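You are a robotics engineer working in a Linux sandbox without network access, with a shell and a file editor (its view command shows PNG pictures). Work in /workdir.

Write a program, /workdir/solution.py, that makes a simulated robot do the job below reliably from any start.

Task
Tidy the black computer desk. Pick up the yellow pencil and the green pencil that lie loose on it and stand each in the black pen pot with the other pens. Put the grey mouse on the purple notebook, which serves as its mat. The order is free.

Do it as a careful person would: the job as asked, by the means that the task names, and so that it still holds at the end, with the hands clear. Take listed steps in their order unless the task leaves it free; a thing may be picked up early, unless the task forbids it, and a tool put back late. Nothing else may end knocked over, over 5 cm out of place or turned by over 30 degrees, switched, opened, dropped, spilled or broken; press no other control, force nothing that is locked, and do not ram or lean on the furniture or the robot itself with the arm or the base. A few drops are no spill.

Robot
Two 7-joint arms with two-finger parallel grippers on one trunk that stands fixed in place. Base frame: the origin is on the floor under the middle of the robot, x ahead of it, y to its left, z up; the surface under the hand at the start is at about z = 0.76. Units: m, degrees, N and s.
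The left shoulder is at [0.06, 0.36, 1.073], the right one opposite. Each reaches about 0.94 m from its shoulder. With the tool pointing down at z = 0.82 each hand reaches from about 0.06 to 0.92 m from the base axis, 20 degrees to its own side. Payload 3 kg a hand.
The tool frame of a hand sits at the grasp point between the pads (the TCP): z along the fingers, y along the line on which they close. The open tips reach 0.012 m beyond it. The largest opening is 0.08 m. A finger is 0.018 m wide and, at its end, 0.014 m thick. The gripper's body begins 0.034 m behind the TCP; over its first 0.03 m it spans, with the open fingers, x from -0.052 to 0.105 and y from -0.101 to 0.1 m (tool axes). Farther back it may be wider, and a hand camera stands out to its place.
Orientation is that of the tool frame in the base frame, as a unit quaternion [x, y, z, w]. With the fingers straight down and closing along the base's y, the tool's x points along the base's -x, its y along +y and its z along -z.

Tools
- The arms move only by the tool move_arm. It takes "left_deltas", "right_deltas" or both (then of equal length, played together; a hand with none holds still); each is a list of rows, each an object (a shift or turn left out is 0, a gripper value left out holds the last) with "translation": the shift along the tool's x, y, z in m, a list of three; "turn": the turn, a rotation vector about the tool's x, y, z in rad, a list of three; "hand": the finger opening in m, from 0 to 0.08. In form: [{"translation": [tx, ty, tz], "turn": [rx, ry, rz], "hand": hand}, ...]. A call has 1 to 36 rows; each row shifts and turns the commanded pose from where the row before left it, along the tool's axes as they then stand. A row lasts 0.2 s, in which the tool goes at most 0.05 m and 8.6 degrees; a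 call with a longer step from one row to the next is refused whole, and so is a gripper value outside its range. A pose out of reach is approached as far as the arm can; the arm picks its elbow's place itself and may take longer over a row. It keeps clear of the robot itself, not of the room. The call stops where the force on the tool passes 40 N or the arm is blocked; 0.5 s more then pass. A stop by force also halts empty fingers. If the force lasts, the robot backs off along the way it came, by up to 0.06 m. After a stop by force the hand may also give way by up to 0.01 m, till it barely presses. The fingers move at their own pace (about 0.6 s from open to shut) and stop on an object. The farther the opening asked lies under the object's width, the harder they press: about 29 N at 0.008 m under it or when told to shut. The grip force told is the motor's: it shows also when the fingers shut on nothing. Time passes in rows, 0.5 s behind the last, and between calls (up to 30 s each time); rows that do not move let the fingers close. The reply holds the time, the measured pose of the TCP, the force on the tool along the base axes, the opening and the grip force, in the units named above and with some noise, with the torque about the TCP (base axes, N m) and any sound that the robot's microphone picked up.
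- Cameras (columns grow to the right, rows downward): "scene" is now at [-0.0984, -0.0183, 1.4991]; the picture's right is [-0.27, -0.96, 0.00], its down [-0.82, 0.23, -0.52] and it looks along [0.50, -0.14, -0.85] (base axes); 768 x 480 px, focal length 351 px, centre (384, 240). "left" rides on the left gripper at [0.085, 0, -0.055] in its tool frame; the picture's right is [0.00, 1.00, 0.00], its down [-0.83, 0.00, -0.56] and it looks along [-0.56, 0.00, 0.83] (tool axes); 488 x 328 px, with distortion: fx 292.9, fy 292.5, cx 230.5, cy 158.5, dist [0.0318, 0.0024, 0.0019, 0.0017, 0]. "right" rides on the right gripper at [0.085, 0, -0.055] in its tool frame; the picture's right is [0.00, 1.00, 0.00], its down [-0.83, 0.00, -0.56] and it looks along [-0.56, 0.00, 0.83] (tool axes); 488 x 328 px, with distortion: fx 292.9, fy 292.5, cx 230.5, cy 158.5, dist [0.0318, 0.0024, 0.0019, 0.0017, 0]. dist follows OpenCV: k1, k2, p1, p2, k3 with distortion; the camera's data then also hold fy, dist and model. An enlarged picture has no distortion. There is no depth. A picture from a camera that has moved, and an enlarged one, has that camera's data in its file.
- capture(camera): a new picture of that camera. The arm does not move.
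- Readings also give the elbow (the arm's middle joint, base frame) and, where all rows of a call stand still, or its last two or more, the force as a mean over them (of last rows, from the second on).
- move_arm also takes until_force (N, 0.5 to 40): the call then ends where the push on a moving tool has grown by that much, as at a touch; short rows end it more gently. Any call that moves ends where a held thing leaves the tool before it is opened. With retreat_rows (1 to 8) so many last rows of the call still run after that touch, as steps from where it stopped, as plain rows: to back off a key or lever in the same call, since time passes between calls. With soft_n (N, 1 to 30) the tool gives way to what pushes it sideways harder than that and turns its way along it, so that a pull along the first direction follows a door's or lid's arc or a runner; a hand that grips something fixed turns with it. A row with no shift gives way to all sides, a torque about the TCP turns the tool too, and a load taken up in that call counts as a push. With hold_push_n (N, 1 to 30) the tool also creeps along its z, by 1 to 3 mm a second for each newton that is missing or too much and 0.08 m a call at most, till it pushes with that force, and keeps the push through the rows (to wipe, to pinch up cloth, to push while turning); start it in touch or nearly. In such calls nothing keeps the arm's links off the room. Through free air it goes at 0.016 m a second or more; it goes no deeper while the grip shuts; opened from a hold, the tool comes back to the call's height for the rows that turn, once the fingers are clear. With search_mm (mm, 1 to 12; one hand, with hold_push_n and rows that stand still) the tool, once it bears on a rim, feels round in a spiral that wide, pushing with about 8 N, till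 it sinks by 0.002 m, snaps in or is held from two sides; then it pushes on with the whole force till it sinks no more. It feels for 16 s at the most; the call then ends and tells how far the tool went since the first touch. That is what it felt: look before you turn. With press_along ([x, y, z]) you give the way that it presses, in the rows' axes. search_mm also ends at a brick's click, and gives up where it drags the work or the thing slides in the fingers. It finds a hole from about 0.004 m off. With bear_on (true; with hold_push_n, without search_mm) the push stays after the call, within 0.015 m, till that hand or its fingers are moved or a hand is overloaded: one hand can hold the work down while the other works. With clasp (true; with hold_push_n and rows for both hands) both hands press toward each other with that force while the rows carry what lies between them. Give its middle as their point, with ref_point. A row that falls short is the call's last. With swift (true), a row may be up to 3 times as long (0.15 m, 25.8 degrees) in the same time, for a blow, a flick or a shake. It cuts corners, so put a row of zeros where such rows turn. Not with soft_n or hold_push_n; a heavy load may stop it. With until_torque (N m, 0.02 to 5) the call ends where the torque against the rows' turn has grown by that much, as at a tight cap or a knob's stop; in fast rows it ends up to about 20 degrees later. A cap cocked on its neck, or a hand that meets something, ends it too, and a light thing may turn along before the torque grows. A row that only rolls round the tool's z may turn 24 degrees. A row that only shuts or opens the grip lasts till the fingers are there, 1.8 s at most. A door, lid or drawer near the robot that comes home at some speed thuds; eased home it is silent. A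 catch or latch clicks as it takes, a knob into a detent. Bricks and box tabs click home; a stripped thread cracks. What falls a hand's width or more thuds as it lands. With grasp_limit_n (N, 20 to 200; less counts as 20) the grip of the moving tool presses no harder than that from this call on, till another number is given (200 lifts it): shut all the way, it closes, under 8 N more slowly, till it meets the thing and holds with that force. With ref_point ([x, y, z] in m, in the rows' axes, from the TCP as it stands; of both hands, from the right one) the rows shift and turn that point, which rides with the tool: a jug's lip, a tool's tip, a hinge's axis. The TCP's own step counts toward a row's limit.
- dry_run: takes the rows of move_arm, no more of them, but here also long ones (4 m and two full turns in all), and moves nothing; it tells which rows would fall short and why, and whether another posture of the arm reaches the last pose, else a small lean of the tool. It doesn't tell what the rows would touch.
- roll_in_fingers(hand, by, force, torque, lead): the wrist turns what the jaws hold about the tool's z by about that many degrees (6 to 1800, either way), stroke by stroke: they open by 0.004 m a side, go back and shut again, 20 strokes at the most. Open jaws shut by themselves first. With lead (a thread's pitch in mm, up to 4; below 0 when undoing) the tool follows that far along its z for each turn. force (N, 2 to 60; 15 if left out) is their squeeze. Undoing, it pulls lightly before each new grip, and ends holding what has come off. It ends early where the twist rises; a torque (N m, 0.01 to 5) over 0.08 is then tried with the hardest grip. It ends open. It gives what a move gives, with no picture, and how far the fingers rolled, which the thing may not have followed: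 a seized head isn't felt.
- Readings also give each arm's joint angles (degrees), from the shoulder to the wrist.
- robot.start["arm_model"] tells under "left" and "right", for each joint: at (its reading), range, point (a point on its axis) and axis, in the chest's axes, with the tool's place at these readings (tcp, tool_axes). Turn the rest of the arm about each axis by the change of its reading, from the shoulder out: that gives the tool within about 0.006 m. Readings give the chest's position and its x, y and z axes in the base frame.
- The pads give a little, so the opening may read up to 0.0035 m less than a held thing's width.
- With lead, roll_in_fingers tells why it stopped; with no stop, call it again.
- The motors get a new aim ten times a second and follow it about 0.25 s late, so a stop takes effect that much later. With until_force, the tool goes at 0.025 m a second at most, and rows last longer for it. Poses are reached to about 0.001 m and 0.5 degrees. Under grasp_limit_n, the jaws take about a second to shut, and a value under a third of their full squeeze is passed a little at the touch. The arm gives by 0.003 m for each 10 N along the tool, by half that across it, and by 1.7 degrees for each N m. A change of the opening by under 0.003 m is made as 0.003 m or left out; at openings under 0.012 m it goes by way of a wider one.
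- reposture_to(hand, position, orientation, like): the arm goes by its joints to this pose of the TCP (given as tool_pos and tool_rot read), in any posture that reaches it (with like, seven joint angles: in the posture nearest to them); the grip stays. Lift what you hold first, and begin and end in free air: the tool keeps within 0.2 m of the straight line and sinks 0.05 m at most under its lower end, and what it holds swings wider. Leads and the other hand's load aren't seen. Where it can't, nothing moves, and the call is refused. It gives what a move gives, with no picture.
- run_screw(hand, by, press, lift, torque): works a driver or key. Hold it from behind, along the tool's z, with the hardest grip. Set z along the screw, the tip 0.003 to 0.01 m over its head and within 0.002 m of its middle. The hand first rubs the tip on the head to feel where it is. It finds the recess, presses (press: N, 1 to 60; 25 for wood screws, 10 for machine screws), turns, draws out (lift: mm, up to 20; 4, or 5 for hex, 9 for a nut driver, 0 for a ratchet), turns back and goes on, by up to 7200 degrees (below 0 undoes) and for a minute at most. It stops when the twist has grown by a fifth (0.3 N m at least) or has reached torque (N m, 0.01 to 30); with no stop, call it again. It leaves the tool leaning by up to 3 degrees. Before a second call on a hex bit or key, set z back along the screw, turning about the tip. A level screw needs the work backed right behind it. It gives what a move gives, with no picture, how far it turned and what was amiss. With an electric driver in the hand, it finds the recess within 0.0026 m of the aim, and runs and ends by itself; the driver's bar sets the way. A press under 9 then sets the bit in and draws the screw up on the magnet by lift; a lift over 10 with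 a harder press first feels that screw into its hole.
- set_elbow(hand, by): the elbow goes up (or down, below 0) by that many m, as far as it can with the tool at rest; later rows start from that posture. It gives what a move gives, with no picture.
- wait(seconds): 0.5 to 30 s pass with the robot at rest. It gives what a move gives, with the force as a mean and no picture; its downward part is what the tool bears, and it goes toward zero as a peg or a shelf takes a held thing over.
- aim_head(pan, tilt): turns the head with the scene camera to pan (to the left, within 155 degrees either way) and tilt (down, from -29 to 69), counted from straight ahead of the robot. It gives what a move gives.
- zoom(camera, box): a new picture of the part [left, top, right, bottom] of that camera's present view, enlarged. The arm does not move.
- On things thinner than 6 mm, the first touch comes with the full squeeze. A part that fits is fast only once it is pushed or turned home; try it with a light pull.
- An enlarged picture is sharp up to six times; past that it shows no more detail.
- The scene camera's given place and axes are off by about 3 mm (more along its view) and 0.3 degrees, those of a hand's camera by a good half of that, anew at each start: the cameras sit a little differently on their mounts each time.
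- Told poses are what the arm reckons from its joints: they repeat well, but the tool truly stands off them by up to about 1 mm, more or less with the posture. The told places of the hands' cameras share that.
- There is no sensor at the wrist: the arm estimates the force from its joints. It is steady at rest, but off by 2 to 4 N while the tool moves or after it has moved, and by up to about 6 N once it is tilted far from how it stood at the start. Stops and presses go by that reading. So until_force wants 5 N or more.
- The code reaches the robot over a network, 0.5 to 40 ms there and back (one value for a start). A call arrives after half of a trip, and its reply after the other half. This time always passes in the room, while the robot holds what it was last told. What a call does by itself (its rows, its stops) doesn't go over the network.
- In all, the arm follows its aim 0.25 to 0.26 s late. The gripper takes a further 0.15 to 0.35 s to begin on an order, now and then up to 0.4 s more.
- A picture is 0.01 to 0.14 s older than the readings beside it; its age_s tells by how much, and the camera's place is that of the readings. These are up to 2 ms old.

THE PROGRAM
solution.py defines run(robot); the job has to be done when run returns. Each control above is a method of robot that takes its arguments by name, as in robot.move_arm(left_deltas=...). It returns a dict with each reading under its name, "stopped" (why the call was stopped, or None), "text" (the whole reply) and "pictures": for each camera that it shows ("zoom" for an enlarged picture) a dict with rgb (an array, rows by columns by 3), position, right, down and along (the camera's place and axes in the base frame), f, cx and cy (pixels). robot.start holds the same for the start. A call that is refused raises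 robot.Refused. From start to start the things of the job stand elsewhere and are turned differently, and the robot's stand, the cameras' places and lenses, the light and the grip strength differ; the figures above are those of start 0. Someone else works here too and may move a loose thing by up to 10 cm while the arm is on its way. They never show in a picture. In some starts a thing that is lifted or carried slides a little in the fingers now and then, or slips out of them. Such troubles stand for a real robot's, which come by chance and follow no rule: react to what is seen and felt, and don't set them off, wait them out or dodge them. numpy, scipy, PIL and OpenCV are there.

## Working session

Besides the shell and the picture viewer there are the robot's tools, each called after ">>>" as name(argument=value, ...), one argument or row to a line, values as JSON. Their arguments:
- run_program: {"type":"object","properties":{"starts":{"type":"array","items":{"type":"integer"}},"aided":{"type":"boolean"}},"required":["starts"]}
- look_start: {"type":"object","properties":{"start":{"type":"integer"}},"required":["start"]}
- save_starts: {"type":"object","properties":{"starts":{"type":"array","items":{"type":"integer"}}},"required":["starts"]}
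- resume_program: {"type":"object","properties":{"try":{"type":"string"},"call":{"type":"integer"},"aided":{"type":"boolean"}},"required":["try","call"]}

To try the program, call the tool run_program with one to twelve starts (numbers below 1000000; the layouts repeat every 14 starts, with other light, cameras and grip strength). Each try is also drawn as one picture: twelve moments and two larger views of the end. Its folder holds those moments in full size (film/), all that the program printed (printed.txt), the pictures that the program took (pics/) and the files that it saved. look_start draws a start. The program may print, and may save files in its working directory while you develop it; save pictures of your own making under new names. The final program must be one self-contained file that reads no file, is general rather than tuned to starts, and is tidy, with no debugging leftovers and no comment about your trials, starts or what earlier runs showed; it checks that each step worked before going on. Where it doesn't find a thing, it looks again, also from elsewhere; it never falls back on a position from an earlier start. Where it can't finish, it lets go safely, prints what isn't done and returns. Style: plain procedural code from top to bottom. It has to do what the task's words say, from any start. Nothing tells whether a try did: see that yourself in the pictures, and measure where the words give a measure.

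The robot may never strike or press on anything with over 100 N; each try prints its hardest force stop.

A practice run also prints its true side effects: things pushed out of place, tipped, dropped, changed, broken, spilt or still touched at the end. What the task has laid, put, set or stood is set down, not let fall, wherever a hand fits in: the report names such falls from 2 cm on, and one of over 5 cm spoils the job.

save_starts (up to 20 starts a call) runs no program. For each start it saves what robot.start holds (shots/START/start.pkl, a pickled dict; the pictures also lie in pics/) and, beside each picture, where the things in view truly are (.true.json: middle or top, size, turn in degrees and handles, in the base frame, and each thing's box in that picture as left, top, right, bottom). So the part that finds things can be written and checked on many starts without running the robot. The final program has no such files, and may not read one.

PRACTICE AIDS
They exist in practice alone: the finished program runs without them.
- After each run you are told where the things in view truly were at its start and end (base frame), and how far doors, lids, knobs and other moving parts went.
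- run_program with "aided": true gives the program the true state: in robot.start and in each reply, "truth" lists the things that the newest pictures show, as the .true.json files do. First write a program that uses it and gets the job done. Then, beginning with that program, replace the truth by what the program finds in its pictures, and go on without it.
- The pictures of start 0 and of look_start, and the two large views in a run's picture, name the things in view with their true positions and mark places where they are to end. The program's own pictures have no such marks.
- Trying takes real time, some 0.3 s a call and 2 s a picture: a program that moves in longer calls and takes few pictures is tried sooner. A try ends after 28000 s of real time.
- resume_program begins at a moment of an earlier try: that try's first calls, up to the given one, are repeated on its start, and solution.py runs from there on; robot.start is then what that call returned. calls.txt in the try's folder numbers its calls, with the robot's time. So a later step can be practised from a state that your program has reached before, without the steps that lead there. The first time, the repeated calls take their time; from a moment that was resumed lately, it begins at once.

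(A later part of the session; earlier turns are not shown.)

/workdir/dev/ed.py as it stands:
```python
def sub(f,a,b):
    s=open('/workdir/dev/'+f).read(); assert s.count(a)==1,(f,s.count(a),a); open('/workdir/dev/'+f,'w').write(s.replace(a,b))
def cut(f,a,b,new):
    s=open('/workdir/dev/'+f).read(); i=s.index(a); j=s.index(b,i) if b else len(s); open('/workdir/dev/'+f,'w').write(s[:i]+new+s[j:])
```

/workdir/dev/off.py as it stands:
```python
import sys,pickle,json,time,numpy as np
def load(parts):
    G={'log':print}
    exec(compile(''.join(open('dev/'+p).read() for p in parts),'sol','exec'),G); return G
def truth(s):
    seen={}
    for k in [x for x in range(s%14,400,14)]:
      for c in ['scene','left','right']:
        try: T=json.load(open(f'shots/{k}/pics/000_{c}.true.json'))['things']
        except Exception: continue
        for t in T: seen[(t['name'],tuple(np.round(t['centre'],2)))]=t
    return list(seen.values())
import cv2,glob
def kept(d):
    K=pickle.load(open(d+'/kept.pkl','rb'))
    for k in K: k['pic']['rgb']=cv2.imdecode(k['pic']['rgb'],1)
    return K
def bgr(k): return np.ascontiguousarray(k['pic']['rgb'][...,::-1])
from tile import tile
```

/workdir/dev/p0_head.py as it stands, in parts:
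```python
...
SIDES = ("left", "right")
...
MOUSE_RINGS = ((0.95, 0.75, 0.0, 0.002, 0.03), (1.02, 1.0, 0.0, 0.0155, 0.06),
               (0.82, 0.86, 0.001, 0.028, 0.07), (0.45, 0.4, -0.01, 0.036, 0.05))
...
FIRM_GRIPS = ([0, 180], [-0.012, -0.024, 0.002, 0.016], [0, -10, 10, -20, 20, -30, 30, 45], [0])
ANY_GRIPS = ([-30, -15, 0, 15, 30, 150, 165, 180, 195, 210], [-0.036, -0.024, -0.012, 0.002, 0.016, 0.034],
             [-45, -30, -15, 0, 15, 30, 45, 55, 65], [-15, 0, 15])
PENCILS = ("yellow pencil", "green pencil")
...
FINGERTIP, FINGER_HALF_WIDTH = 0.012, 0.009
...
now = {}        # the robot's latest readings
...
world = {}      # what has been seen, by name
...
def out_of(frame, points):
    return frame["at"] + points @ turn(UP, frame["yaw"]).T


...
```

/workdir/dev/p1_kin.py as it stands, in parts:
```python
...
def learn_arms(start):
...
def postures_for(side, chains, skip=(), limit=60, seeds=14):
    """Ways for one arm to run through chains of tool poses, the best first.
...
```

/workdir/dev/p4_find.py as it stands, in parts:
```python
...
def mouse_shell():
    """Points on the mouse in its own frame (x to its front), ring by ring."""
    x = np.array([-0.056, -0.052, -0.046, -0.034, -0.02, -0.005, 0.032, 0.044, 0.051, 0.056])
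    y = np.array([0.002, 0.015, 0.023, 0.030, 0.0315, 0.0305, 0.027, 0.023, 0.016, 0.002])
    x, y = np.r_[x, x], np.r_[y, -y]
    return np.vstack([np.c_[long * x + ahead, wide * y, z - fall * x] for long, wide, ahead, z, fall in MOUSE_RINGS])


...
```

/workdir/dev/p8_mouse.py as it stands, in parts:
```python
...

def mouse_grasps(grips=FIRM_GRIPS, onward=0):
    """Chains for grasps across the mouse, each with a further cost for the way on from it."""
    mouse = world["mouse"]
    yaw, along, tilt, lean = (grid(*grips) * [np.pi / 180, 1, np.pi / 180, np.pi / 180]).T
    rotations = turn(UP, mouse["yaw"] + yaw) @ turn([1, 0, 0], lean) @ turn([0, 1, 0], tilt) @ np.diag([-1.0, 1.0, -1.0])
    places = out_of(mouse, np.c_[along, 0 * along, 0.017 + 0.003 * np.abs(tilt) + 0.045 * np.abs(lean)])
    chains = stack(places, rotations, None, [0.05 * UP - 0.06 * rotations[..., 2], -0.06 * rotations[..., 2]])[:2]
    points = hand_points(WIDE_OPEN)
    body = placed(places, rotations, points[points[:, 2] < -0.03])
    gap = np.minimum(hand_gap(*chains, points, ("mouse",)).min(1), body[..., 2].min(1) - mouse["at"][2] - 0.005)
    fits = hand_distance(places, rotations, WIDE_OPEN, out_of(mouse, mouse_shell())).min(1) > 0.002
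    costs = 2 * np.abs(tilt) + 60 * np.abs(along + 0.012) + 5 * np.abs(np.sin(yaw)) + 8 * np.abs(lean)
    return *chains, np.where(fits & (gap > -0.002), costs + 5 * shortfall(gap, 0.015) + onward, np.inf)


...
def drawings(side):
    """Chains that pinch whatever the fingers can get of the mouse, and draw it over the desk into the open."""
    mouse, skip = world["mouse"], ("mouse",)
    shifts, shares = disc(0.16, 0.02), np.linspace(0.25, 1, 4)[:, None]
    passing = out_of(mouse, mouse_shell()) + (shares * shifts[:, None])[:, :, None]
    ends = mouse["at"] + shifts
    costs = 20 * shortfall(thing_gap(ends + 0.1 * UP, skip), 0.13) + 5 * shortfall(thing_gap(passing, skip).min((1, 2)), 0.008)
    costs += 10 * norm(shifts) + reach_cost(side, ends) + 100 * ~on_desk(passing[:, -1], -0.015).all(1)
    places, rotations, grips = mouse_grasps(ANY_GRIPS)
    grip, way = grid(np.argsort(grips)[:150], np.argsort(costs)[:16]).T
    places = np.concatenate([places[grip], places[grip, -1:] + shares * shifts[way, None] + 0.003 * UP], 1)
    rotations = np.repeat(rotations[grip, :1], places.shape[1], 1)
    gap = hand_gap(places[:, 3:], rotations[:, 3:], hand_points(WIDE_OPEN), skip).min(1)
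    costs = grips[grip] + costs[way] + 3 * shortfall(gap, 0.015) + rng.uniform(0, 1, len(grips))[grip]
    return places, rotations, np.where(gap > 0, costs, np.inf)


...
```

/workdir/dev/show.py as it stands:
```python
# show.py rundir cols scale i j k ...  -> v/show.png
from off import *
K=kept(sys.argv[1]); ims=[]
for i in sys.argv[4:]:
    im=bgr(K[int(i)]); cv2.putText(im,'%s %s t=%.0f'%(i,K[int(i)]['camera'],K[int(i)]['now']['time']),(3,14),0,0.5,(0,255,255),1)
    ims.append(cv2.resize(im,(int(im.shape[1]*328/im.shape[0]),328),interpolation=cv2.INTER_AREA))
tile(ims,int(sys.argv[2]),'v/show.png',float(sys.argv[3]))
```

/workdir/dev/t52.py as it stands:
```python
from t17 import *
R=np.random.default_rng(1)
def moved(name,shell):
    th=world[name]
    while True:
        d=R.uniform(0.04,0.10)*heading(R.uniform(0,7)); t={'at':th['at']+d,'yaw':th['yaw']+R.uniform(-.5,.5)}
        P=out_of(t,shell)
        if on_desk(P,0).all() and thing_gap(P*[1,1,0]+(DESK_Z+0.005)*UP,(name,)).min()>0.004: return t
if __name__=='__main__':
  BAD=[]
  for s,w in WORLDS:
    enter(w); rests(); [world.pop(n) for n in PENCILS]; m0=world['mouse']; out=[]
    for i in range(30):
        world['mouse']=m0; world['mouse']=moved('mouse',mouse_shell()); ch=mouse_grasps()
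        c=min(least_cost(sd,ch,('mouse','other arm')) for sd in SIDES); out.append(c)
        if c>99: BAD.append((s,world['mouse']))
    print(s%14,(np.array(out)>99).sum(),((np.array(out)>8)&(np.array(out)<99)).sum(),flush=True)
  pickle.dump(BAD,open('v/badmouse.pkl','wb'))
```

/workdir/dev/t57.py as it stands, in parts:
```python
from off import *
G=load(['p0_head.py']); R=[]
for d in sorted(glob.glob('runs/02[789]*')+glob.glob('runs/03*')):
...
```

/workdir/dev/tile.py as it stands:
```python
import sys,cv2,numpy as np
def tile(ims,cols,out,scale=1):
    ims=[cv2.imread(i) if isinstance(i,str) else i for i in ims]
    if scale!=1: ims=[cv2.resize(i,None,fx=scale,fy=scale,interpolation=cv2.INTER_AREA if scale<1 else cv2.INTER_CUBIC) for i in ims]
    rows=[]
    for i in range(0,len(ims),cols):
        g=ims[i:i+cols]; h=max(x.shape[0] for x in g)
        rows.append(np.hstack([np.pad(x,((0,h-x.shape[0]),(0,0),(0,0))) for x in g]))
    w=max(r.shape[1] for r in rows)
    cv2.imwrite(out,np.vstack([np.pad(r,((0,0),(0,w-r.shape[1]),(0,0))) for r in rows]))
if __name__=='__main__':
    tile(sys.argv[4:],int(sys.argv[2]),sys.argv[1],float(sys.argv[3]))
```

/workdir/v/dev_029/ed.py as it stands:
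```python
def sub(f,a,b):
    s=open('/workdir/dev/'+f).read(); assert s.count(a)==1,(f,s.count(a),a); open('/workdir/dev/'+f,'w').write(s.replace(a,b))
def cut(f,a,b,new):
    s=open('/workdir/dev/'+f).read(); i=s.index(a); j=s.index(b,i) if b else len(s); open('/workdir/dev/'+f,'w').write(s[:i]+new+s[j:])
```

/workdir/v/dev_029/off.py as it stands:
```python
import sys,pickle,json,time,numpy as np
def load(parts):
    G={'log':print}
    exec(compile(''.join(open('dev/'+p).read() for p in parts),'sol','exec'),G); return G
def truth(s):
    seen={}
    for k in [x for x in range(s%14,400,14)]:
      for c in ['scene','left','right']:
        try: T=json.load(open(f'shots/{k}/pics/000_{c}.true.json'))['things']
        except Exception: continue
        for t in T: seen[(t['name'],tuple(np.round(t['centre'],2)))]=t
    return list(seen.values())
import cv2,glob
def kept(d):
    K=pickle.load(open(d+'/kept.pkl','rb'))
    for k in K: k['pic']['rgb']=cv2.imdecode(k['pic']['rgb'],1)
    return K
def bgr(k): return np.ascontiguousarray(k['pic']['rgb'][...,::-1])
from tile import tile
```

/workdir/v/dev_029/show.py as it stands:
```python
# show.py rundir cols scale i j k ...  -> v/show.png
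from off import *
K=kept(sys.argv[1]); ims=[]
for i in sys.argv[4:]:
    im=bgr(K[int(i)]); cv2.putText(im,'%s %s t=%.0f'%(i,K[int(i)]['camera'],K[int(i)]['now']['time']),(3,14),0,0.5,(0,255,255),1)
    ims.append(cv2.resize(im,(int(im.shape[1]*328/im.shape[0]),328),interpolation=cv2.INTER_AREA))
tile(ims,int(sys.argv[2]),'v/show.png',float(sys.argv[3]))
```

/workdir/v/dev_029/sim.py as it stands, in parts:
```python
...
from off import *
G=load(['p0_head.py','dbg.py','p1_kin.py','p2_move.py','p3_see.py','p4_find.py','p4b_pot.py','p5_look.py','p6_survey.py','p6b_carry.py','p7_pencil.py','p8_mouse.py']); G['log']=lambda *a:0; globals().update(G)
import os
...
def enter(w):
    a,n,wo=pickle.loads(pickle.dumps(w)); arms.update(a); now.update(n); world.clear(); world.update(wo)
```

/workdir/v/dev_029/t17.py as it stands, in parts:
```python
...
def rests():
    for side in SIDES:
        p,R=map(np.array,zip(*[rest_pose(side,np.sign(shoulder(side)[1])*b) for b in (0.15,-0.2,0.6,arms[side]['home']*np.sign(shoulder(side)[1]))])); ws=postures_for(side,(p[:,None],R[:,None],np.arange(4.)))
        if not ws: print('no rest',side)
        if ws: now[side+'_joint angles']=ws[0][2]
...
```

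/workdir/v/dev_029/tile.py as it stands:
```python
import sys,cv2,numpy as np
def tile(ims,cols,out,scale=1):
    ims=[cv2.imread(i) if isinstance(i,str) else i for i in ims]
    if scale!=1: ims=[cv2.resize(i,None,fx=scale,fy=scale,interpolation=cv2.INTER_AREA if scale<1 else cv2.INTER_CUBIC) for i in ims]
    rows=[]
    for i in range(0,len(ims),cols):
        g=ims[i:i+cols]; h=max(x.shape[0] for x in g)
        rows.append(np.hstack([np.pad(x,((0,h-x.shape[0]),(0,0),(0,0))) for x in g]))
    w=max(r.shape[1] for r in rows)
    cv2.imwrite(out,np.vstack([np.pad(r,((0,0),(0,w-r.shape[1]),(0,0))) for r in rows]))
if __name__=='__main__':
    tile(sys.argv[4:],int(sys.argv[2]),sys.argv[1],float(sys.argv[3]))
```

```bash
cd /workdir/dev; cp -r /workdir/dev /workdir/v/dev_036; python3 - <<'E'
from ed import *
sub('p8_mouse.py','''def mouse_grasps(grips=FIRM_GRIPS, onward=0):''','''def missed_width(places, rotations):
    """For each tool pose, how far a pad would come to rest inside the mouse's widest place, on a slope."""
    skin = ndimage.zoom(mouse_shell().reshape(len(MOUSE_RINGS), 2, -1, 3), (3, 1, 5, 1), order=1).reshape(-1, 3)
    x, y, z = np.moveaxis((out_of(world["mouse"], skin) - places[:, None]) @ rotations, -1, 0)
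    met = y * ((np.abs(x) < FINGER_HALF_WIDTH) & (np.abs(z) < FINGERTIP))
    return np.maximum(y.max(1) - met.max(1), met.min(1) - y.min(1))


def mouse_grasps(grips=FIRM_GRIPS, onward=0):''')
E
cd ..; cat > dev/t64.py <<'E'
from t52 import *
enter(WORLDS[0][1]); world.pop('pot'); world.pop('keyboard',None)
P,Rr,c=mouse_grasps(); m=missed_width(P[:,-1],Rr[:,-1]); print((1000*m).round(1).reshape(8,8)[:4])
P,Rr,c=mouse_grasps(ANY_GRIPS); t=time.time(); m=missed_width(P[:,-1],Rr[:,-1]); print(time.time()-t)
M=(1000*m).round(0).reshape(10,6,9,3).astype(int)
for yi in (2,1,0):
  for li in (1,0,2): print('yaw',ANY_GRIPS[0][yi],'lean',ANY_GRIPS[3][li]); print(M[yi,:,:,li])
E
python3 dev/t64.py
```

```text
[[0.  0.  0.  0.  0.  0.  0.  0. ]
 [0.  0.  0.  0.  0.  0.  0.  0. ]
 [0.9 0.9 0.9 0.9 0.9 0.9 0.7 0.5]
 [2.1 2.1 2.1 2.1 2.1 2.1 2.1 2.1]]
0.05460190773010254
yaw 0 lean 0
[[0 1 1 1 1 1 0 0 0]
 [0 0 0 0 0 0 0 0 0]
 [0 0 0 0 0 0 0 0 0]
 [1 1 1 1 1 1 1 1 1]
 [2 2 2 2 2 2 2 2 2]
 [4 4 4 4 4 4 4 4 4]]
yaw 0 lean -15
[[2 2 2 1 2 3 4 5 5]
 [1 1 1 1 1 1 1 1 2]
 [1 1 1 1 1 1 1 1 1]
 [2 2 2 1 1 2 2 2 2]
 [4 4 4 4 3 4 4 4 6]
 [8 7 6 6 6 6 6 6 9]]
yaw 0 lean 15
[[2 2 2 1 2 3 4 5 5]
 [1 1 1 1 1 1 1 1 2]
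 [1 1 1 1 1 1 1 1 1]
 [2 2 2 1 1 2 2 2 2]
 [4 4 4 4 3 4 4 4 6]
 [8 7 6 6 6 6 6 6 9]]
yaw -15 lean 0
[[ 8  8  9  9  9  9  8  8  8]
 [ 6  6  7  7  7  7  6  6  6]
 [ 4  4  5  5  5  5  5  5  4]
 [ 3  4  4  4  4  3  3  3  3]
 [ 8  9  9  9  9  8  7  8  8]
 [15 16 16 16 16 13 13 14 15]]
yaw -15 lean -15
[[ 9  9  9 10 10 10 10 10 10]
 [ 7  7  7  7  7  7  7  7  7]
 [ 5  5  5  6  6  6  6  6  6]
 [ 7  6  6  5  4  6  6  6  5]
 [14 12 12 10 10 11 12 12 13]
 [20 18 18 16 18 19 18 18 20]]
yaw -15 lean 15
[[10 10  8  9 10 10 11 12 13]
 [ 7  7  6  6  7  7  8  8  9]
 [ 6  6  5  5  5  6  6  6  6]
 [ 4  4  4  4  3  3  4  4  5]
 [10  8  8  8  8  8  8  8  8]
 [16 15 15 15 15 12 14 15 15]]
yaw -30 lean 0
[[18 18 20 20 20 20 19 18 18]
 [13 14 16 16 16 16 16 14 14]
 [10 10 10 10 10 10 10 10 10]
 [ 4  4  4  4  6  6  5  4  4]
 [ 8 11 11 11 11  9  8  8  9]
 [21 21 21 21 21 21 21 18 21]]
yaw -30 lean -15
[[19 19 20 20 20 20 20 20 19]
 [13 16 16 16 16 16 16 15 15]
 [10 10 10 10 11 13 13 12 10]
 [ 9  8  7  6  7  7  7  7  7]
 [18 18 14 12 14 15 15 15 15]
 [31 28 25 25 25 28 28 28 28]]
yaw -30 lean 15
[[21 21 20 19 20 22 23 25 25]
 [16 17 16 14 16 17 18 19 20]
 [12 13 12 10 12 14 14 16 16]
 [ 8  8  8  6  8  8 10 10 13]
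 [10 10 10 10 10  9  7  7  9]
 [22 22 24 20 20 20 20 20 20]]
```

```bash
cd /workdir; cat > dev/t65.py <<'E'
from off import *
K=kept('runs/036_start104')
for i in (5,6,7,8,9,10,11,12,13):
    k=K[i]; print(i,k.keys() if i==5 else '',[ (np.round(t['centre'],3),round(t['yaw'])) for t in k.get('truth',[]) if 'mouse' in t['name']])
E
python3 dev/t65.py; python3 dev/show.py runs/036_start104 4 0.8 5 6 7 8 9 10 11 12
```

```text
5 dict_keys(['tag', 'camera', 'pic', 'truth', 'now', 'world']) [(array([ 0.649, -0.444,  0.779]), -126)]
6  [(array([ 0.649, -0.444,  0.779]), -126)]
7  [(array([ 0.687, -0.424,  0.779]), -107)]
8  [(array([ 0.687, -0.424,  0.779]), -107)]
9  [(array([ 0.687, -0.424,  0.779]), -107)]
10  [(array([ 0.687, -0.424,  0.779]), -107)]
11  [(array([ 0.687, -0.424,  0.779]), -107)]
12  [(array([ 0.687, -0.424,  0.779]), -107)]
13  [(array([ 0.687, -0.424,  0.779]), -107)]
```

View /workdir/v/show.png

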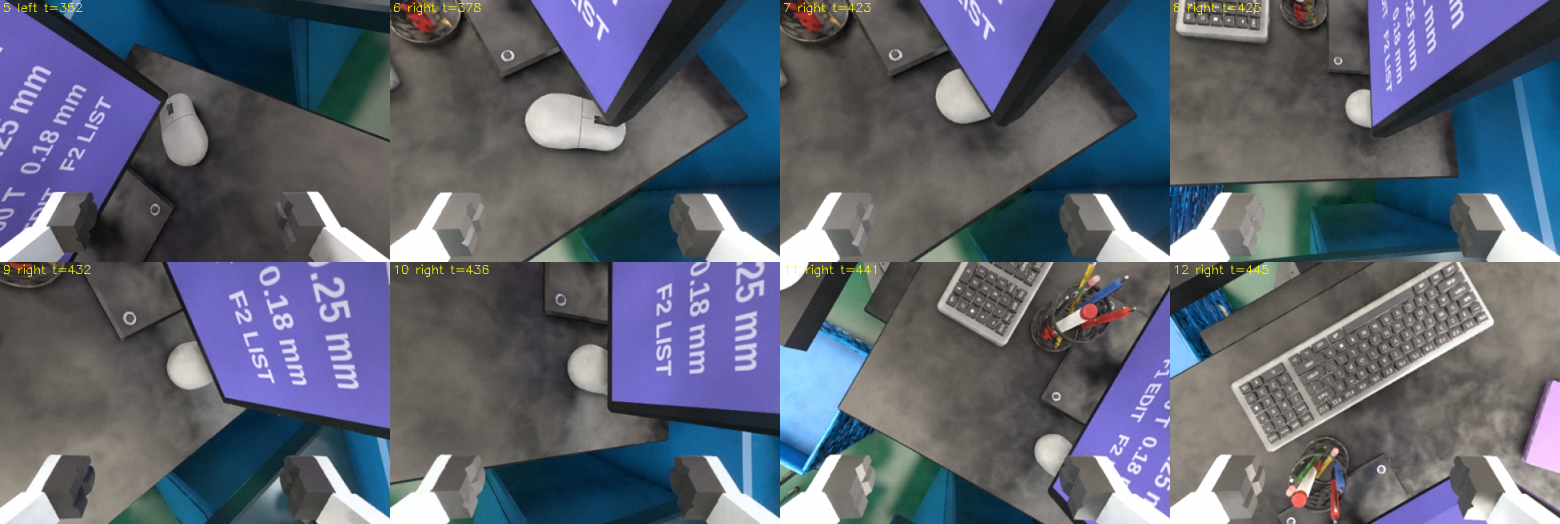

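```bash
cd /workdir/dev; python3 - <<'E'
from ed import *
sub('p8_mouse.py','''    places, rotations, grips = mouse_grasps(ANY_GRIPS)
''','''    places, rotations, grips = mouse_grasps(ANY_GRIPS)
    missed = missed_width(places[:, -1], rotations[:, -1])
    grips = np.where(missed < LIM, grips + 1500 * missed, np.inf)
''')
sub('p0_head.py','''ANY_GRIPS = ([-30, -15, 0, 15, 30, 150, 165, 180, 195, 210], [-0.036, -0.024, -0.012, 0.002, 0.016, 0.034],
             [-45, -30, -15, 0, 15, 30, 45, 55, 65], [-15, 0, 15])''','''ANY_GRIPS = ([-15, -7, 0, 7, 15, 165, 173, 180, 187, 195], [-0.036, -0.03, -0.024, -0.012, 0.002, 0.016, 0.028],
             [-45, -30, -15, 0, 15, 30, 45, 55, 65], [-15, -7, 0, 7, 15])''')
E
cd ..; cat > dev/t66.py <<'E'
from t52 import *
BAD=pickle.load(open('v/badmouse.pkl','rb')); W=dict(WORLDS)
K=kept('runs/036_start104'); k=K[7]
for lim in map(float,sys.argv[1:]):
  G['LIM']=lim; out=[]
  for s,m in BAD+[(None,None)]:
    if s is None:
        learn_arms(pickle.load(open('shots/6/start.pkl','rb'))); world.clear(); world.update(k['world']); now.update(k['now']); rests()
    else:
        enter(W[s]); rests(); [world.pop(n) for n in PENCILS]; world['mouse']=m
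    t=time.time(); best=[]
    for sd in SIDES:
        ch=drawings(sd); ws=postures_for(sd,ch,('mouse','other arm'))
        if ws: best.append((ws[0][0],ch[0][ws[0][1]],ch[1][ws[0][1],0]))
    t=time.time()-t
    if not best: out.append('-')
    else:
        c,P,R=min(best,key=lambda b:b[0]); out.append('%.0f/%.1f'%(c,1000*missed_width(P[2:3],R[None])[0]))
  print(lim,round(t,1),sum(o!='-' for o in out),' '.join(out),flush=True)
E
python3 dev/t66.py 0.002 0.003 > v/a.txt & python3 dev/t66.py 0.004 0.006 > v/b.txt; wait; cat v/a.txt v/b.txt
```

```text
0.002 3.7 17 - 10/1.6 11/0.8 8/0.5 17/2.0 5/0.5 15/2.0 - 8/0.5 - 10/0.9 15/1.6 - - - - - - 19/1.5 - - - 15/1.5 - - - - - 16/1.7 - 13/1.5 15/1.8 - - - - - - - - - 15/1.8 14/1.1 14/1.8 -
0.003 3.7 19 15/2.9 10/1.6 10/0.8 8/0.5 17/2.0 5/0.5 15/2.4 - 8/0.5 - 10/0.9 15/2.4 - - - - - - 19/1.5 - - - 15/1.5 - - 17/2.9 - - 16/1.7 - 13/1.8 14/2.9 - - - - - - - - - 15/1.8 13/1.1 14/1.8 -
0.004 3.8 27 15/2.9 10/1.1 10/0.8 8/0.5 16/2.0 5/0.5 14/2.4 - 8/0.5 - 10/0.9 14/2.4 - - - 19/3.7 - - 18/3.7 18/3.3 - - 14/3.3 20/3.9 - 16/3.3 - 13/3.3 12/3.3 15/3.3 13/3.3 14/2.9 - - - 18/3.6 14/3.3 - - - 17/3.3 15/1.8 13/1.1 13/3.3 -
0.006 3.7 35 16/2.9 10/1.6 11/0.5 8/0.5 16/2.0 5/0.5 15/2.4 - 8/0.5 - 10/0.9 14/2.4 - - - 18/3.7 - 22/5.0 17/5.0 17/3.3 22/4.4 23/5.0 13/3.3 20/5.0 21/5.0 16/3.3 - 13/3.3 13/3.3 15/3.3 13/3.3 14/2.9 24/5.0 25/4.9 - 18/5.0 13/3.3 21/5.0 - 25/4.9 17/4.3 15/3.3 14/3.3 14/3.3 -
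```

```bash
cd /workdir; cat dev/p7_pencil.py; cat dev/dbg.py dev/dbg_run.py
```

```text
# ---------------------------------------------------------------- the pencils

def length_error(paint):
    return abs(norm(paint[1] - paint[0]) - np.ptp(PAINT))


def locate_pencil(robot, side, name):
    """Look closely at a pencil; from two sides if it may lie on something or be partly hidden."""
    picture = locate(robot, side, name)
    if not picture:
        return False
    first = world[name]
    gap = thing_gap(np.linspace(*first["ends"], 20), (name,)).min()
    log("lies", round(length_error(first["paint"]), 4), round(gap, 4))  #DBG
    if gap > 0.002 and length_error(first["paint"]) < 0.005:
        return True
    if look_aslant(robot, side, middle_of(name), 0.28, 0.55, [picture["position"]]):
        other = capture(robot, side)
        paint = find_paint(other, name)
        if paint is not None and norm(paint.mean(0) - middle_of(name)) < 0.04:
            matched = min(paint, paint[::-1], key=lambda ends: norm(ends - first["paint"]).sum())
            heights = DESK_Z + PENCIL_TOP + np.arange(0, 0.1, 0.001)[:, None, None]
            here, there = at_height(picture, first["paint"], heights), at_height(other, matched, heights)
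            steps = np.argmin(norm(here - there), 0)
            raised = here[np.where(steps > 4, steps, 0), [0, 1]]
            world[name] = as_pencil(raised if length_error(raised) < length_error(paint) + 0.005 else paint)
            seen(name, world[name]); log("raised", steps)  #DBG
    return True


def pencil_grasps(name):
    """Chains for grasps near either end of a pencil, the fingers reaching down to what it lies on; and which end."""
    ends = world[name]["ends"]
    choice = grid([0, 1], [0, 0.01, 0.05], np.radians([10, 0, 20, 35]), [0, -0.004, 0.004, -0.007, 0.007])
    near, tilt, aside = choice[:, 0].astype(int), choice[:, 2:3], choice[:, 3:]
    along = unit(ends[1 - near] - ends[near])
    across = unit(np.cross(along, UP))
    above = np.cross(across, along)
    fingers = np.sin(tilt) * along - np.cos(tilt) * above
    rotations = np.stack([np.cross(across, fingers), across, fingers], -1)
    corner = ends[near] + (np.where(near, 0.012, 0.007) + choice[:, 1])[:, None] * along - PENCIL_RADIUS * above
    places = corner + aside * across - rotations @ np.array([-FINGER_HALF_WIDTH, 0, FINGERTIP])
    raised = corner[:, 2:] > DESK_Z + 0.005
    points = np.vstack([finger_points(PENCIL_OPENING), hand_points(PENCIL_OPENING)])
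    gap = hand_gap(places + 0.014 * raised * UP, rotations, points, (name,))
    costs = near + np.minimum(400 * choice[:, 1], 6) + 8 * np.abs(tilt[:, 0] - np.radians(10)) + 5 * shortfall(gap, 0.008)
    costs += 2 * raised[:, 0] + 3 * ~on_desk(corner, -0.01) + 6e4 * aside[:, 0] ** 2
    return stack(places, rotations, np.where(gap > 0, costs, np.inf), [0.1 * UP, 0.025 * UP]), near


def rollings(name):
    """Chains that put the shut fingertips on a pencil and roll it aside, out to where one of its ends is free."""
    ends = world[name]["ends"]
    share, sign, cover, flip, tilt = grid([0.2, 0.4, 0.6, 0.8], [-1, 1], [0.002, 0.005, 0.009, 0.013], [-1, 1], [0, 0.2, -0.2]).T[..., None]
    along = unit((ends[1] - ends[0]) * [1, 1, 0])
    aside = sign * np.cross(along, UP)
    rotations = turn(aside, tilt[:, 0]) @ np.stack(np.broadcast_arrays(flip * np.cross(UP, along), flip * along, -UP), -1)
    top = ends[0] + share * (ends[1] - ends[0]) + (PENCIL_RADIUS + 0.014 * np.abs(tilt)) * UP
    start = top + (FINGER_HALF_WIDTH - cover) * aside - FINGERTIP * rotations[..., 2]
    places = np.stack([start + 0.1 * UP, start + 0.022 * UP, start, start + (2 * cover + 0.003) * aside], 1)
    rotations = np.repeat(rotations[:, None], places.shape[1], 1)
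    gap = hand_gap(places, rotations, np.vstack([finger_points(0), hand_points(0)]), (name,)).min(1)
    rolled = np.linspace(*ends, 12) + ((cover + 0.002) * aside)[:, None]
    room = thing_gap(rolled, (name,))
    free_end = np.maximum(room[:, :3].min(1), room[:, -3:].min(1))
    costs = 10 * shortfall(free_end, 0.028) + 2 * shortfall(room.min(1), 0.004).clip(0, 2) + 2 * shortfall(gap, 0.003)
    costs += 3 * ~on_desk(rolled, -0.012).all(1) + 4 * np.abs(tilt[:, 0]) - 0.2 * np.abs(share[:, 0] - 0.5)
    return places, rotations, np.where(gap > -0.004, costs, np.inf)


def roll_out(robot, side, name):
    """Roll a pencil a little way out from where the fingers do not fit round it."""
    set_fingers(robot, side, 0)
    places, rotations, _ = chains = rollings(name)
    way = go_to(robot, side, chains, skip=(name,))
    log("nudge", way, way is not None and chains[2][way].round(2))  #DBG
    if way is not None:
        (_, above, start, end), rotation = places[way], rotations[way, 0]
        for offset in np.outer([0, 0.002, 0.004], unit(end - start)):
            glide(robot, side, [(above + offset, rotation)], 0.01)
            if touch_down(robot, side, start + offset - 0.002 * UP, rotation) < 0.0055:
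                place = tool(side)[0] - 0.002 * UP
                glide(robot, side, [(place, rotation), (place + end - start - 2 * offset, rotation)], 0.002)
                break
        shift(robot, side, 0.08 * UP)
    set_fingers(robot, side, PENCIL_OPENING)


def pencil_load(side, name, ends):
    """A held pencil, by its near and far end in tool axes."""
    along = unit(ends[1] - ends[0])
    above = unit(np.cross([0, 1, 0], along))
    return {"name": name, "side": side, "width": 0.007, "ends": ends, "points": np.linspace(*ends, 12),
            "foot": ends.mean(0) - PENCIL_RADIUS * above, "axes": np.stack([along, np.cross(above, along), above], 1)}


def grasped(side, name, near, place, rotation):
    """The load that a hand has once it shuts on a pencil at this pose."""
    return pencil_load(side, name, (world[name]["ends"][[near, 1 - near]] - place) @ rotation * [1, 0, 1])


def reach_for(robot, side, name, chains, near):
    """Bring the fingers over a pencil, look again and lower them round it. Returns the load to be, or why there is none."""
    grasp = go_to(robot, side, chains, skip=(name,))
    if grasp is None:
        return "no room"
    glide(robot, side, [(chains[0][grasp, 1], chains[1][grasp, 1])], 0.015)
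    ends = track_pencil(capture(robot, side), name, near[grasp])
    seen(name, None if ends is None else {"ends": ends})  #DBG
    outcome = "moved"
    if ends is not None:
        world[name] = {"ends": ends}
        places, rotations, costs = pencil_grasps(name)[0]
        alike = np.flatnonzero((norm(places[:, -1] - places[grasp, -1]) < 0.015) & (rotations[:, -1, :, 2] @ rotations[grasp, -1, :, 2] > 0.999))
        log("grasp", grasp, alike[np.argmin(costs[alike])], costs[grasp].round(2), costs[alike].min().round(2), costs.min().round(2))  #DBG
        grasp = alike[np.argmin(costs[alike])]
        place, rotation, outcome = places[grasp, -1], rotations[grasp, -1], "no room"
        if np.isfinite(costs[grasp]):
            glide(robot, side, [(places[grasp, 1], rotation)], 0.005)
            if touch_down(robot, side, place - 0.001 * UP, rotation) < 0.0055:
                return grasped(side, name, near[grasp], *tool(side))
    shift(robot, side, 0.08 * UP)
    return outcome


def pick_pencil(robot, side, name):
    """Pick a pencil up by one end, unless only the other arm reaches it. Returns the load, or None."""
    set_fingers(robot, side, PENCIL_OPENING)
    cramped = 0
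    for _ in range(8):
        if not locate_pencil(robot, side, name):
            break
        chains, near = pencil_grasps(name)
        if not postures_for(side, chains, (name, "other arm")) and pencil_arm(name) != side:
            break
        if cramped > 1 or chains[2].min() > 7:
            roll_out(robot, side, name)
            cramped = 0
            continue
        outcome = reach_for(robot, side, name, chains, near)
        if outcome == "no room":
            cramped += 1
        elif outcome != "moved":
            return outcome if take_up(robot, side, outcome, PENCIL_OPENING) else None
    return None


def check_hold(robot, load, earlier):
    """See how the pencil sits in the fingers, and correct the load if it has slid. Returns whether it had.

    Glare can mislead a look. So the way that it pointed before a correction is kept, and has a vote in the next look.
    """
    data = camera_now(robot, load["side"])
    pictures = [enlarge(robot, load["side"], data["position"] + data["along"] + np.outer(rows, data["down"]))
                for rows in ((-0.52, -0.12), (-0.13, 0.27))]
    believed, along = load["axes"][:, 0], held_direction(pictures, load)
    inhand(load); log("held", np.degrees(np.arcsin([believed[2], along[2], along[1]])).round(1))  #DBG
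    if earlier:
        along = unit(np.median([earlier[0], believed, along], 0))
    if norm(along - believed) < 0.04:
        return False
    earlier.append(believed)
    reach = load["ends"][:, :1] / believed[0]
    load.update(pencil_load(load["side"], load["name"], load["ends"] + reach * (along - believed)))
    return True


def free_lines(avoid):
    """Lines along which a pencil goes into the pot clear of the pens, to rest on the rim: feet, ways up and costs."""
    centre = world["pot"]["at"] * [1, 1, 0]
    feet, outward = disc(POT_BORE - 0.012, 0.003), heading(np.arange(48) * np.pi / 24)
    feet, outward = np.repeat(feet, len(outward), 0), np.tile(outward, (len(feet), 1))
    span = (POT_BORE - PENCIL_RADIUS) * outward - feet
    leaning, skew = np.sum(span * outward, 1), norm(np.cross(span, outward))
    steady = (leaning > 0.012) & (leaning < 0.045) & (skew < 0.5 * leaning)
    feet, outward, span, leaning, skew = (part[steady] for part in (feet, outward, span, leaning, skew))
    feet = centre + feet + POT_FLOOR * UP
    resting, going = (unit(span - back * outward + (POT_RIM - POT_FLOOR) * UP) for back in (0, 0.008))
    reach = np.linspace(0, 0.19, 28)[:, None]
    points = np.concatenate([feet[:, None] + reach * direction[:, None] for direction in (going, resting)], 1)
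    gaps = [segment_distance(points, *ends).min(1) - STICKS[colour][1] for colour, ends in world["pot"].get("sticks", {}).items()]
    gaps += [norm(points - point).min(1) for point in avoid]
    gap = np.min(gaps + [np.full(len(feet), 0.03)], 0) - PENCIL_RADIUS
    costs = 8 * shortfall(gap, 0.014) + 25 * np.abs(leaning - 0.02) + skew / leaning
    marks, left, best = np.c_[feet, 0.03 * outward], costs.copy(), []
    for _ in range(40):
        best.append(np.argmin(left))
        left[norm(marks - marks[best[-1]]) < 0.007] = np.inf
    DBGV["line"] = np.repeat(gap[best], 24)  #DBG
    return feet[best], going[best], costs[best]


def insertions(load, avoid=()):
    """Chains that lower a held pencil into the pot."""
    rolls = np.arange(24) * np.pi / 12
    feet, ups, costs = (np.repeat(part, len(rolls), 0) for part in free_lines(avoid))
    near, far = load["ends"]
    rotations = turn(ups, np.resize(rolls, len(ups))) @ swing(unit(near - far), ups)
    places = feet - rotations @ far
    sticks = world["pot"].get("sticks", {})
    rim = world["pot"]["at"] * [1, 1, 0] + POT_RIM * UP + (POT_RADIUS - 0.003) * heading(np.arange(24) * np.pi / 12)
    around = np.vstack([rim] + [np.linspace(ends.mean(0), ends[1], 9) for ends in sticks.values()])
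    radii = np.r_[np.full(len(rim), 0.003), np.repeat([STICKS[colour][1] for colour in sticks], 9)]
    close = np.min(hand_distance(places, rotations, PENCIL_OPENING, around) - radii, 1)
    points = hand_points(PENCIL_OPENING)
    gap = np.min([hand_gap(places + rise * ups, rotations, points, ("pot", load["name"])) for rise in (0, 0.1, 0.19)], 0)
    costs = costs + 5 * shortfall(close, 0.012) + 3 * shortfall(gap, 0.03)
    DBGV.update(close=close, gap=gap)  #DBG
    return stack(places, rotations, np.where((close > -0.002) & (gap > 0.008), costs, np.inf), [0.19 * ups, 0.1 * ups])


def stand_pencil(robot, load):
    """Lower a held pencil into the pot and let go of it there. Returns whether it got that far."""
    side, blocked, earlier = load["side"], [], []
    for _ in range(8):
        chains = insertions(load, blocked)
        way = go_to(robot, side, chains, load, names(load))
        if way is None:
            return False
        (over, _, seat), rotation = chains[0][way], chains[1][way, 0]
        up = unit(over - seat)
        log("insert", {k: round(float(v[way]), 4) for k, v in DBGV.items() if len(k) > 1}, "lean", np.degrees(np.arccos(up[2])).round(1), "cost", chains[2][way].round(2), chains[2].min().round(2))  #DBG
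        if len(earlier) < 2 and check_hold(robot, load, earlier):
            continue
        earlier = []
        if not pot_has_moved(robot, load):
            stopped = glide(robot, side, [(seat + 0.018 * up, rotation)], 0.005, until_force=8)
            log("lowered", stopped, now[side + "_force"])  #DBG
            if holds(side, load):
                touch_down(robot, side, tool(side)[0] - 0.021 * up, rotation)
            short = (tool(side)[0] - seat) @ up
            inhand(load)  #DBG
            if not holds(side, load) or short < 0.025 and not pot_has_moved(robot, load):
                set_fingers(robot, side, PENCIL_OPENING)
                shift(robot, side, 0.07 * up, 0.01)
                return True
            blocked.append(tool(side)[0] + rotation @ load["ends"][1])
            glide(robot, side, [(over, rotation)], 0.01)
        if not holds(side, load) or not study_pot(robot, side, load):
            break
    return False


def pencil_arm(name):
    """The arm that can best take a pencil from where it lies to the pot, or else one that can at least take it up."""
    ranked, skip = [], (name, "other arm")
    chains, near = pencil_grasps(name)
    for side in SIDES:
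        for cost, grasp, _ in postures_for(side, chains, skip)[:1]:
            load = grasped(side, name, near[grasp], chains[0][grasp, -1], chains[1][grasp, -1])
            onward = min(least_cost(side, insertions(load), skip), 16)
            ranked.append((cost + onward - (side == world["pot"].get("side")), side))
    log("arms", name, [(round(float(c), 1), s) for c, s in ranked])  #DBG
    return min(ranked)[1] if ranked else nearest_side(middle_of(name))[0]


def tidy_pencil(robot, name):
    """One try at standing a pencil in the pot."""
    if not all(thing in world or search(robot, thing) for thing in ("pot", name)):
        return
    rest_both(robot)
    side = pencil_arm(name)
    if world["pot"].get("side") != side and not study_pot(robot, side) or in_pot(name):
        return
    load = pick_pencil(robot, side, name)
    if not load:
        return
    if not stand_pencil(robot, load) and holds(side, load):
        chains = insertions(load)
        lay_aside(robot, load, min(SIDES, key=lambda arm: least_cost(arm, chains, (name, "other arm"))), "pot")
        return
    note_left(load)
    study_pot(robot, side)


def in_pot(name):
    return name in world.get("pot", {}).get("sticks", {})


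import pickle, time
KEPT=[]; TAG=['']; LOG=[]
def log(*a):
    LOG.append(' '.join(['[%.0f]'%now.get('time',0)]+[str(x) for x in a]))
def keep(camera,picture):
    KEPT.append({'tag':TAG[0],'camera':camera,'pic':{k:(v if k!='rgb' else cv2.imencode('.png',v)[1]) for k,v in picture.items()},'truth':now.get('truth'),'now':{k:v for k,v in now.items() if k not in('scene','truth','text','arm_model')},'world':pickle.loads(pickle.dumps({k:{a:b for a,b in v.items() if a not in('views',)} for k,v in world.items()}))})
    log('pic',len(KEPT)-1,camera,TAG[0])
def dump():
    pickle.dump(KEPT,open('kept.pkl','wb')); open('log.txt','w').write('\n'.join(LOG)+'\n')
DBGV={}; TRUE={}
def truths(n):
    for t in now.get('truth',[]): TRUE[t['name'],t.get('id',0) if t['name'] not in('pen','pencil') else tuple(t['box'] if 0 else [0])]=t
    return [t for t in now.get('truth',[]) if t['name'] in n]
def seen(name,f):
    if not f: return log('seen',name,None)
    c=f['ends'].mean(0) if 'ends' in f else f['at']
    tn={'pot':('pen pot',),'mouse':('computer mouse',),'notebook':('notebook',),'keyboard':('keyboard',),'white':('marker pen',)}.get(name,('pencil',) if name in PENCILS else ('pen',))
    T=truths(tn); s=''
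    if T:
        t=min(T,key=lambda t:norm(c-t['centre'])); y=f['yaw']-np.pi/2 if 'yaw' in f else yaw_of(f['ends'][1]-f['ends'][0]) if 'ends' in f else 0
        s='err %s yaw %.0f tilt %s'%(((c-t['centre'])*1000).round().astype(int)[:3 if 'ends' in f else 2],(np.degrees(y)-t['yaw']+180)%360-180,t.get('tilt'))
    log('seen',name,c.round(3),round(f.get('score',0),2),s)
def inhand(load):
    T=truths(('pencil',) if load['name'] in PENCILS else ('computer mouse',)); p,R=tool(load['side'])
    if not T: return log('inhand ?',now[load['side']+'_width'])
    t=min(T,key=lambda t:norm(p-t['centre'])); c=(np.array(t['centre'])-p)@R
    log('inhand',load['name'],'true',(c*1000).round(1),'model',(load['points'].mean(0)*1000).round(1),'w',now[load['side']+'_width'],'tilt',t.get('tilt'),'z',t.get('foot_top_z'))
def in_view(picture, points, border=0):
    pixels = project(picture, points)
    return np.all((pixels >= border) & (pixels <= np.array(picture["rgb"].shape[1::-1]) - 1 - border), -1)


run_job=run
def run(robot):
    import traceback
    try: run_job(robot)
    except Exception: print(traceback.format_exc()[-200:]); log(traceback.format_exc())
    finally: dump()
```

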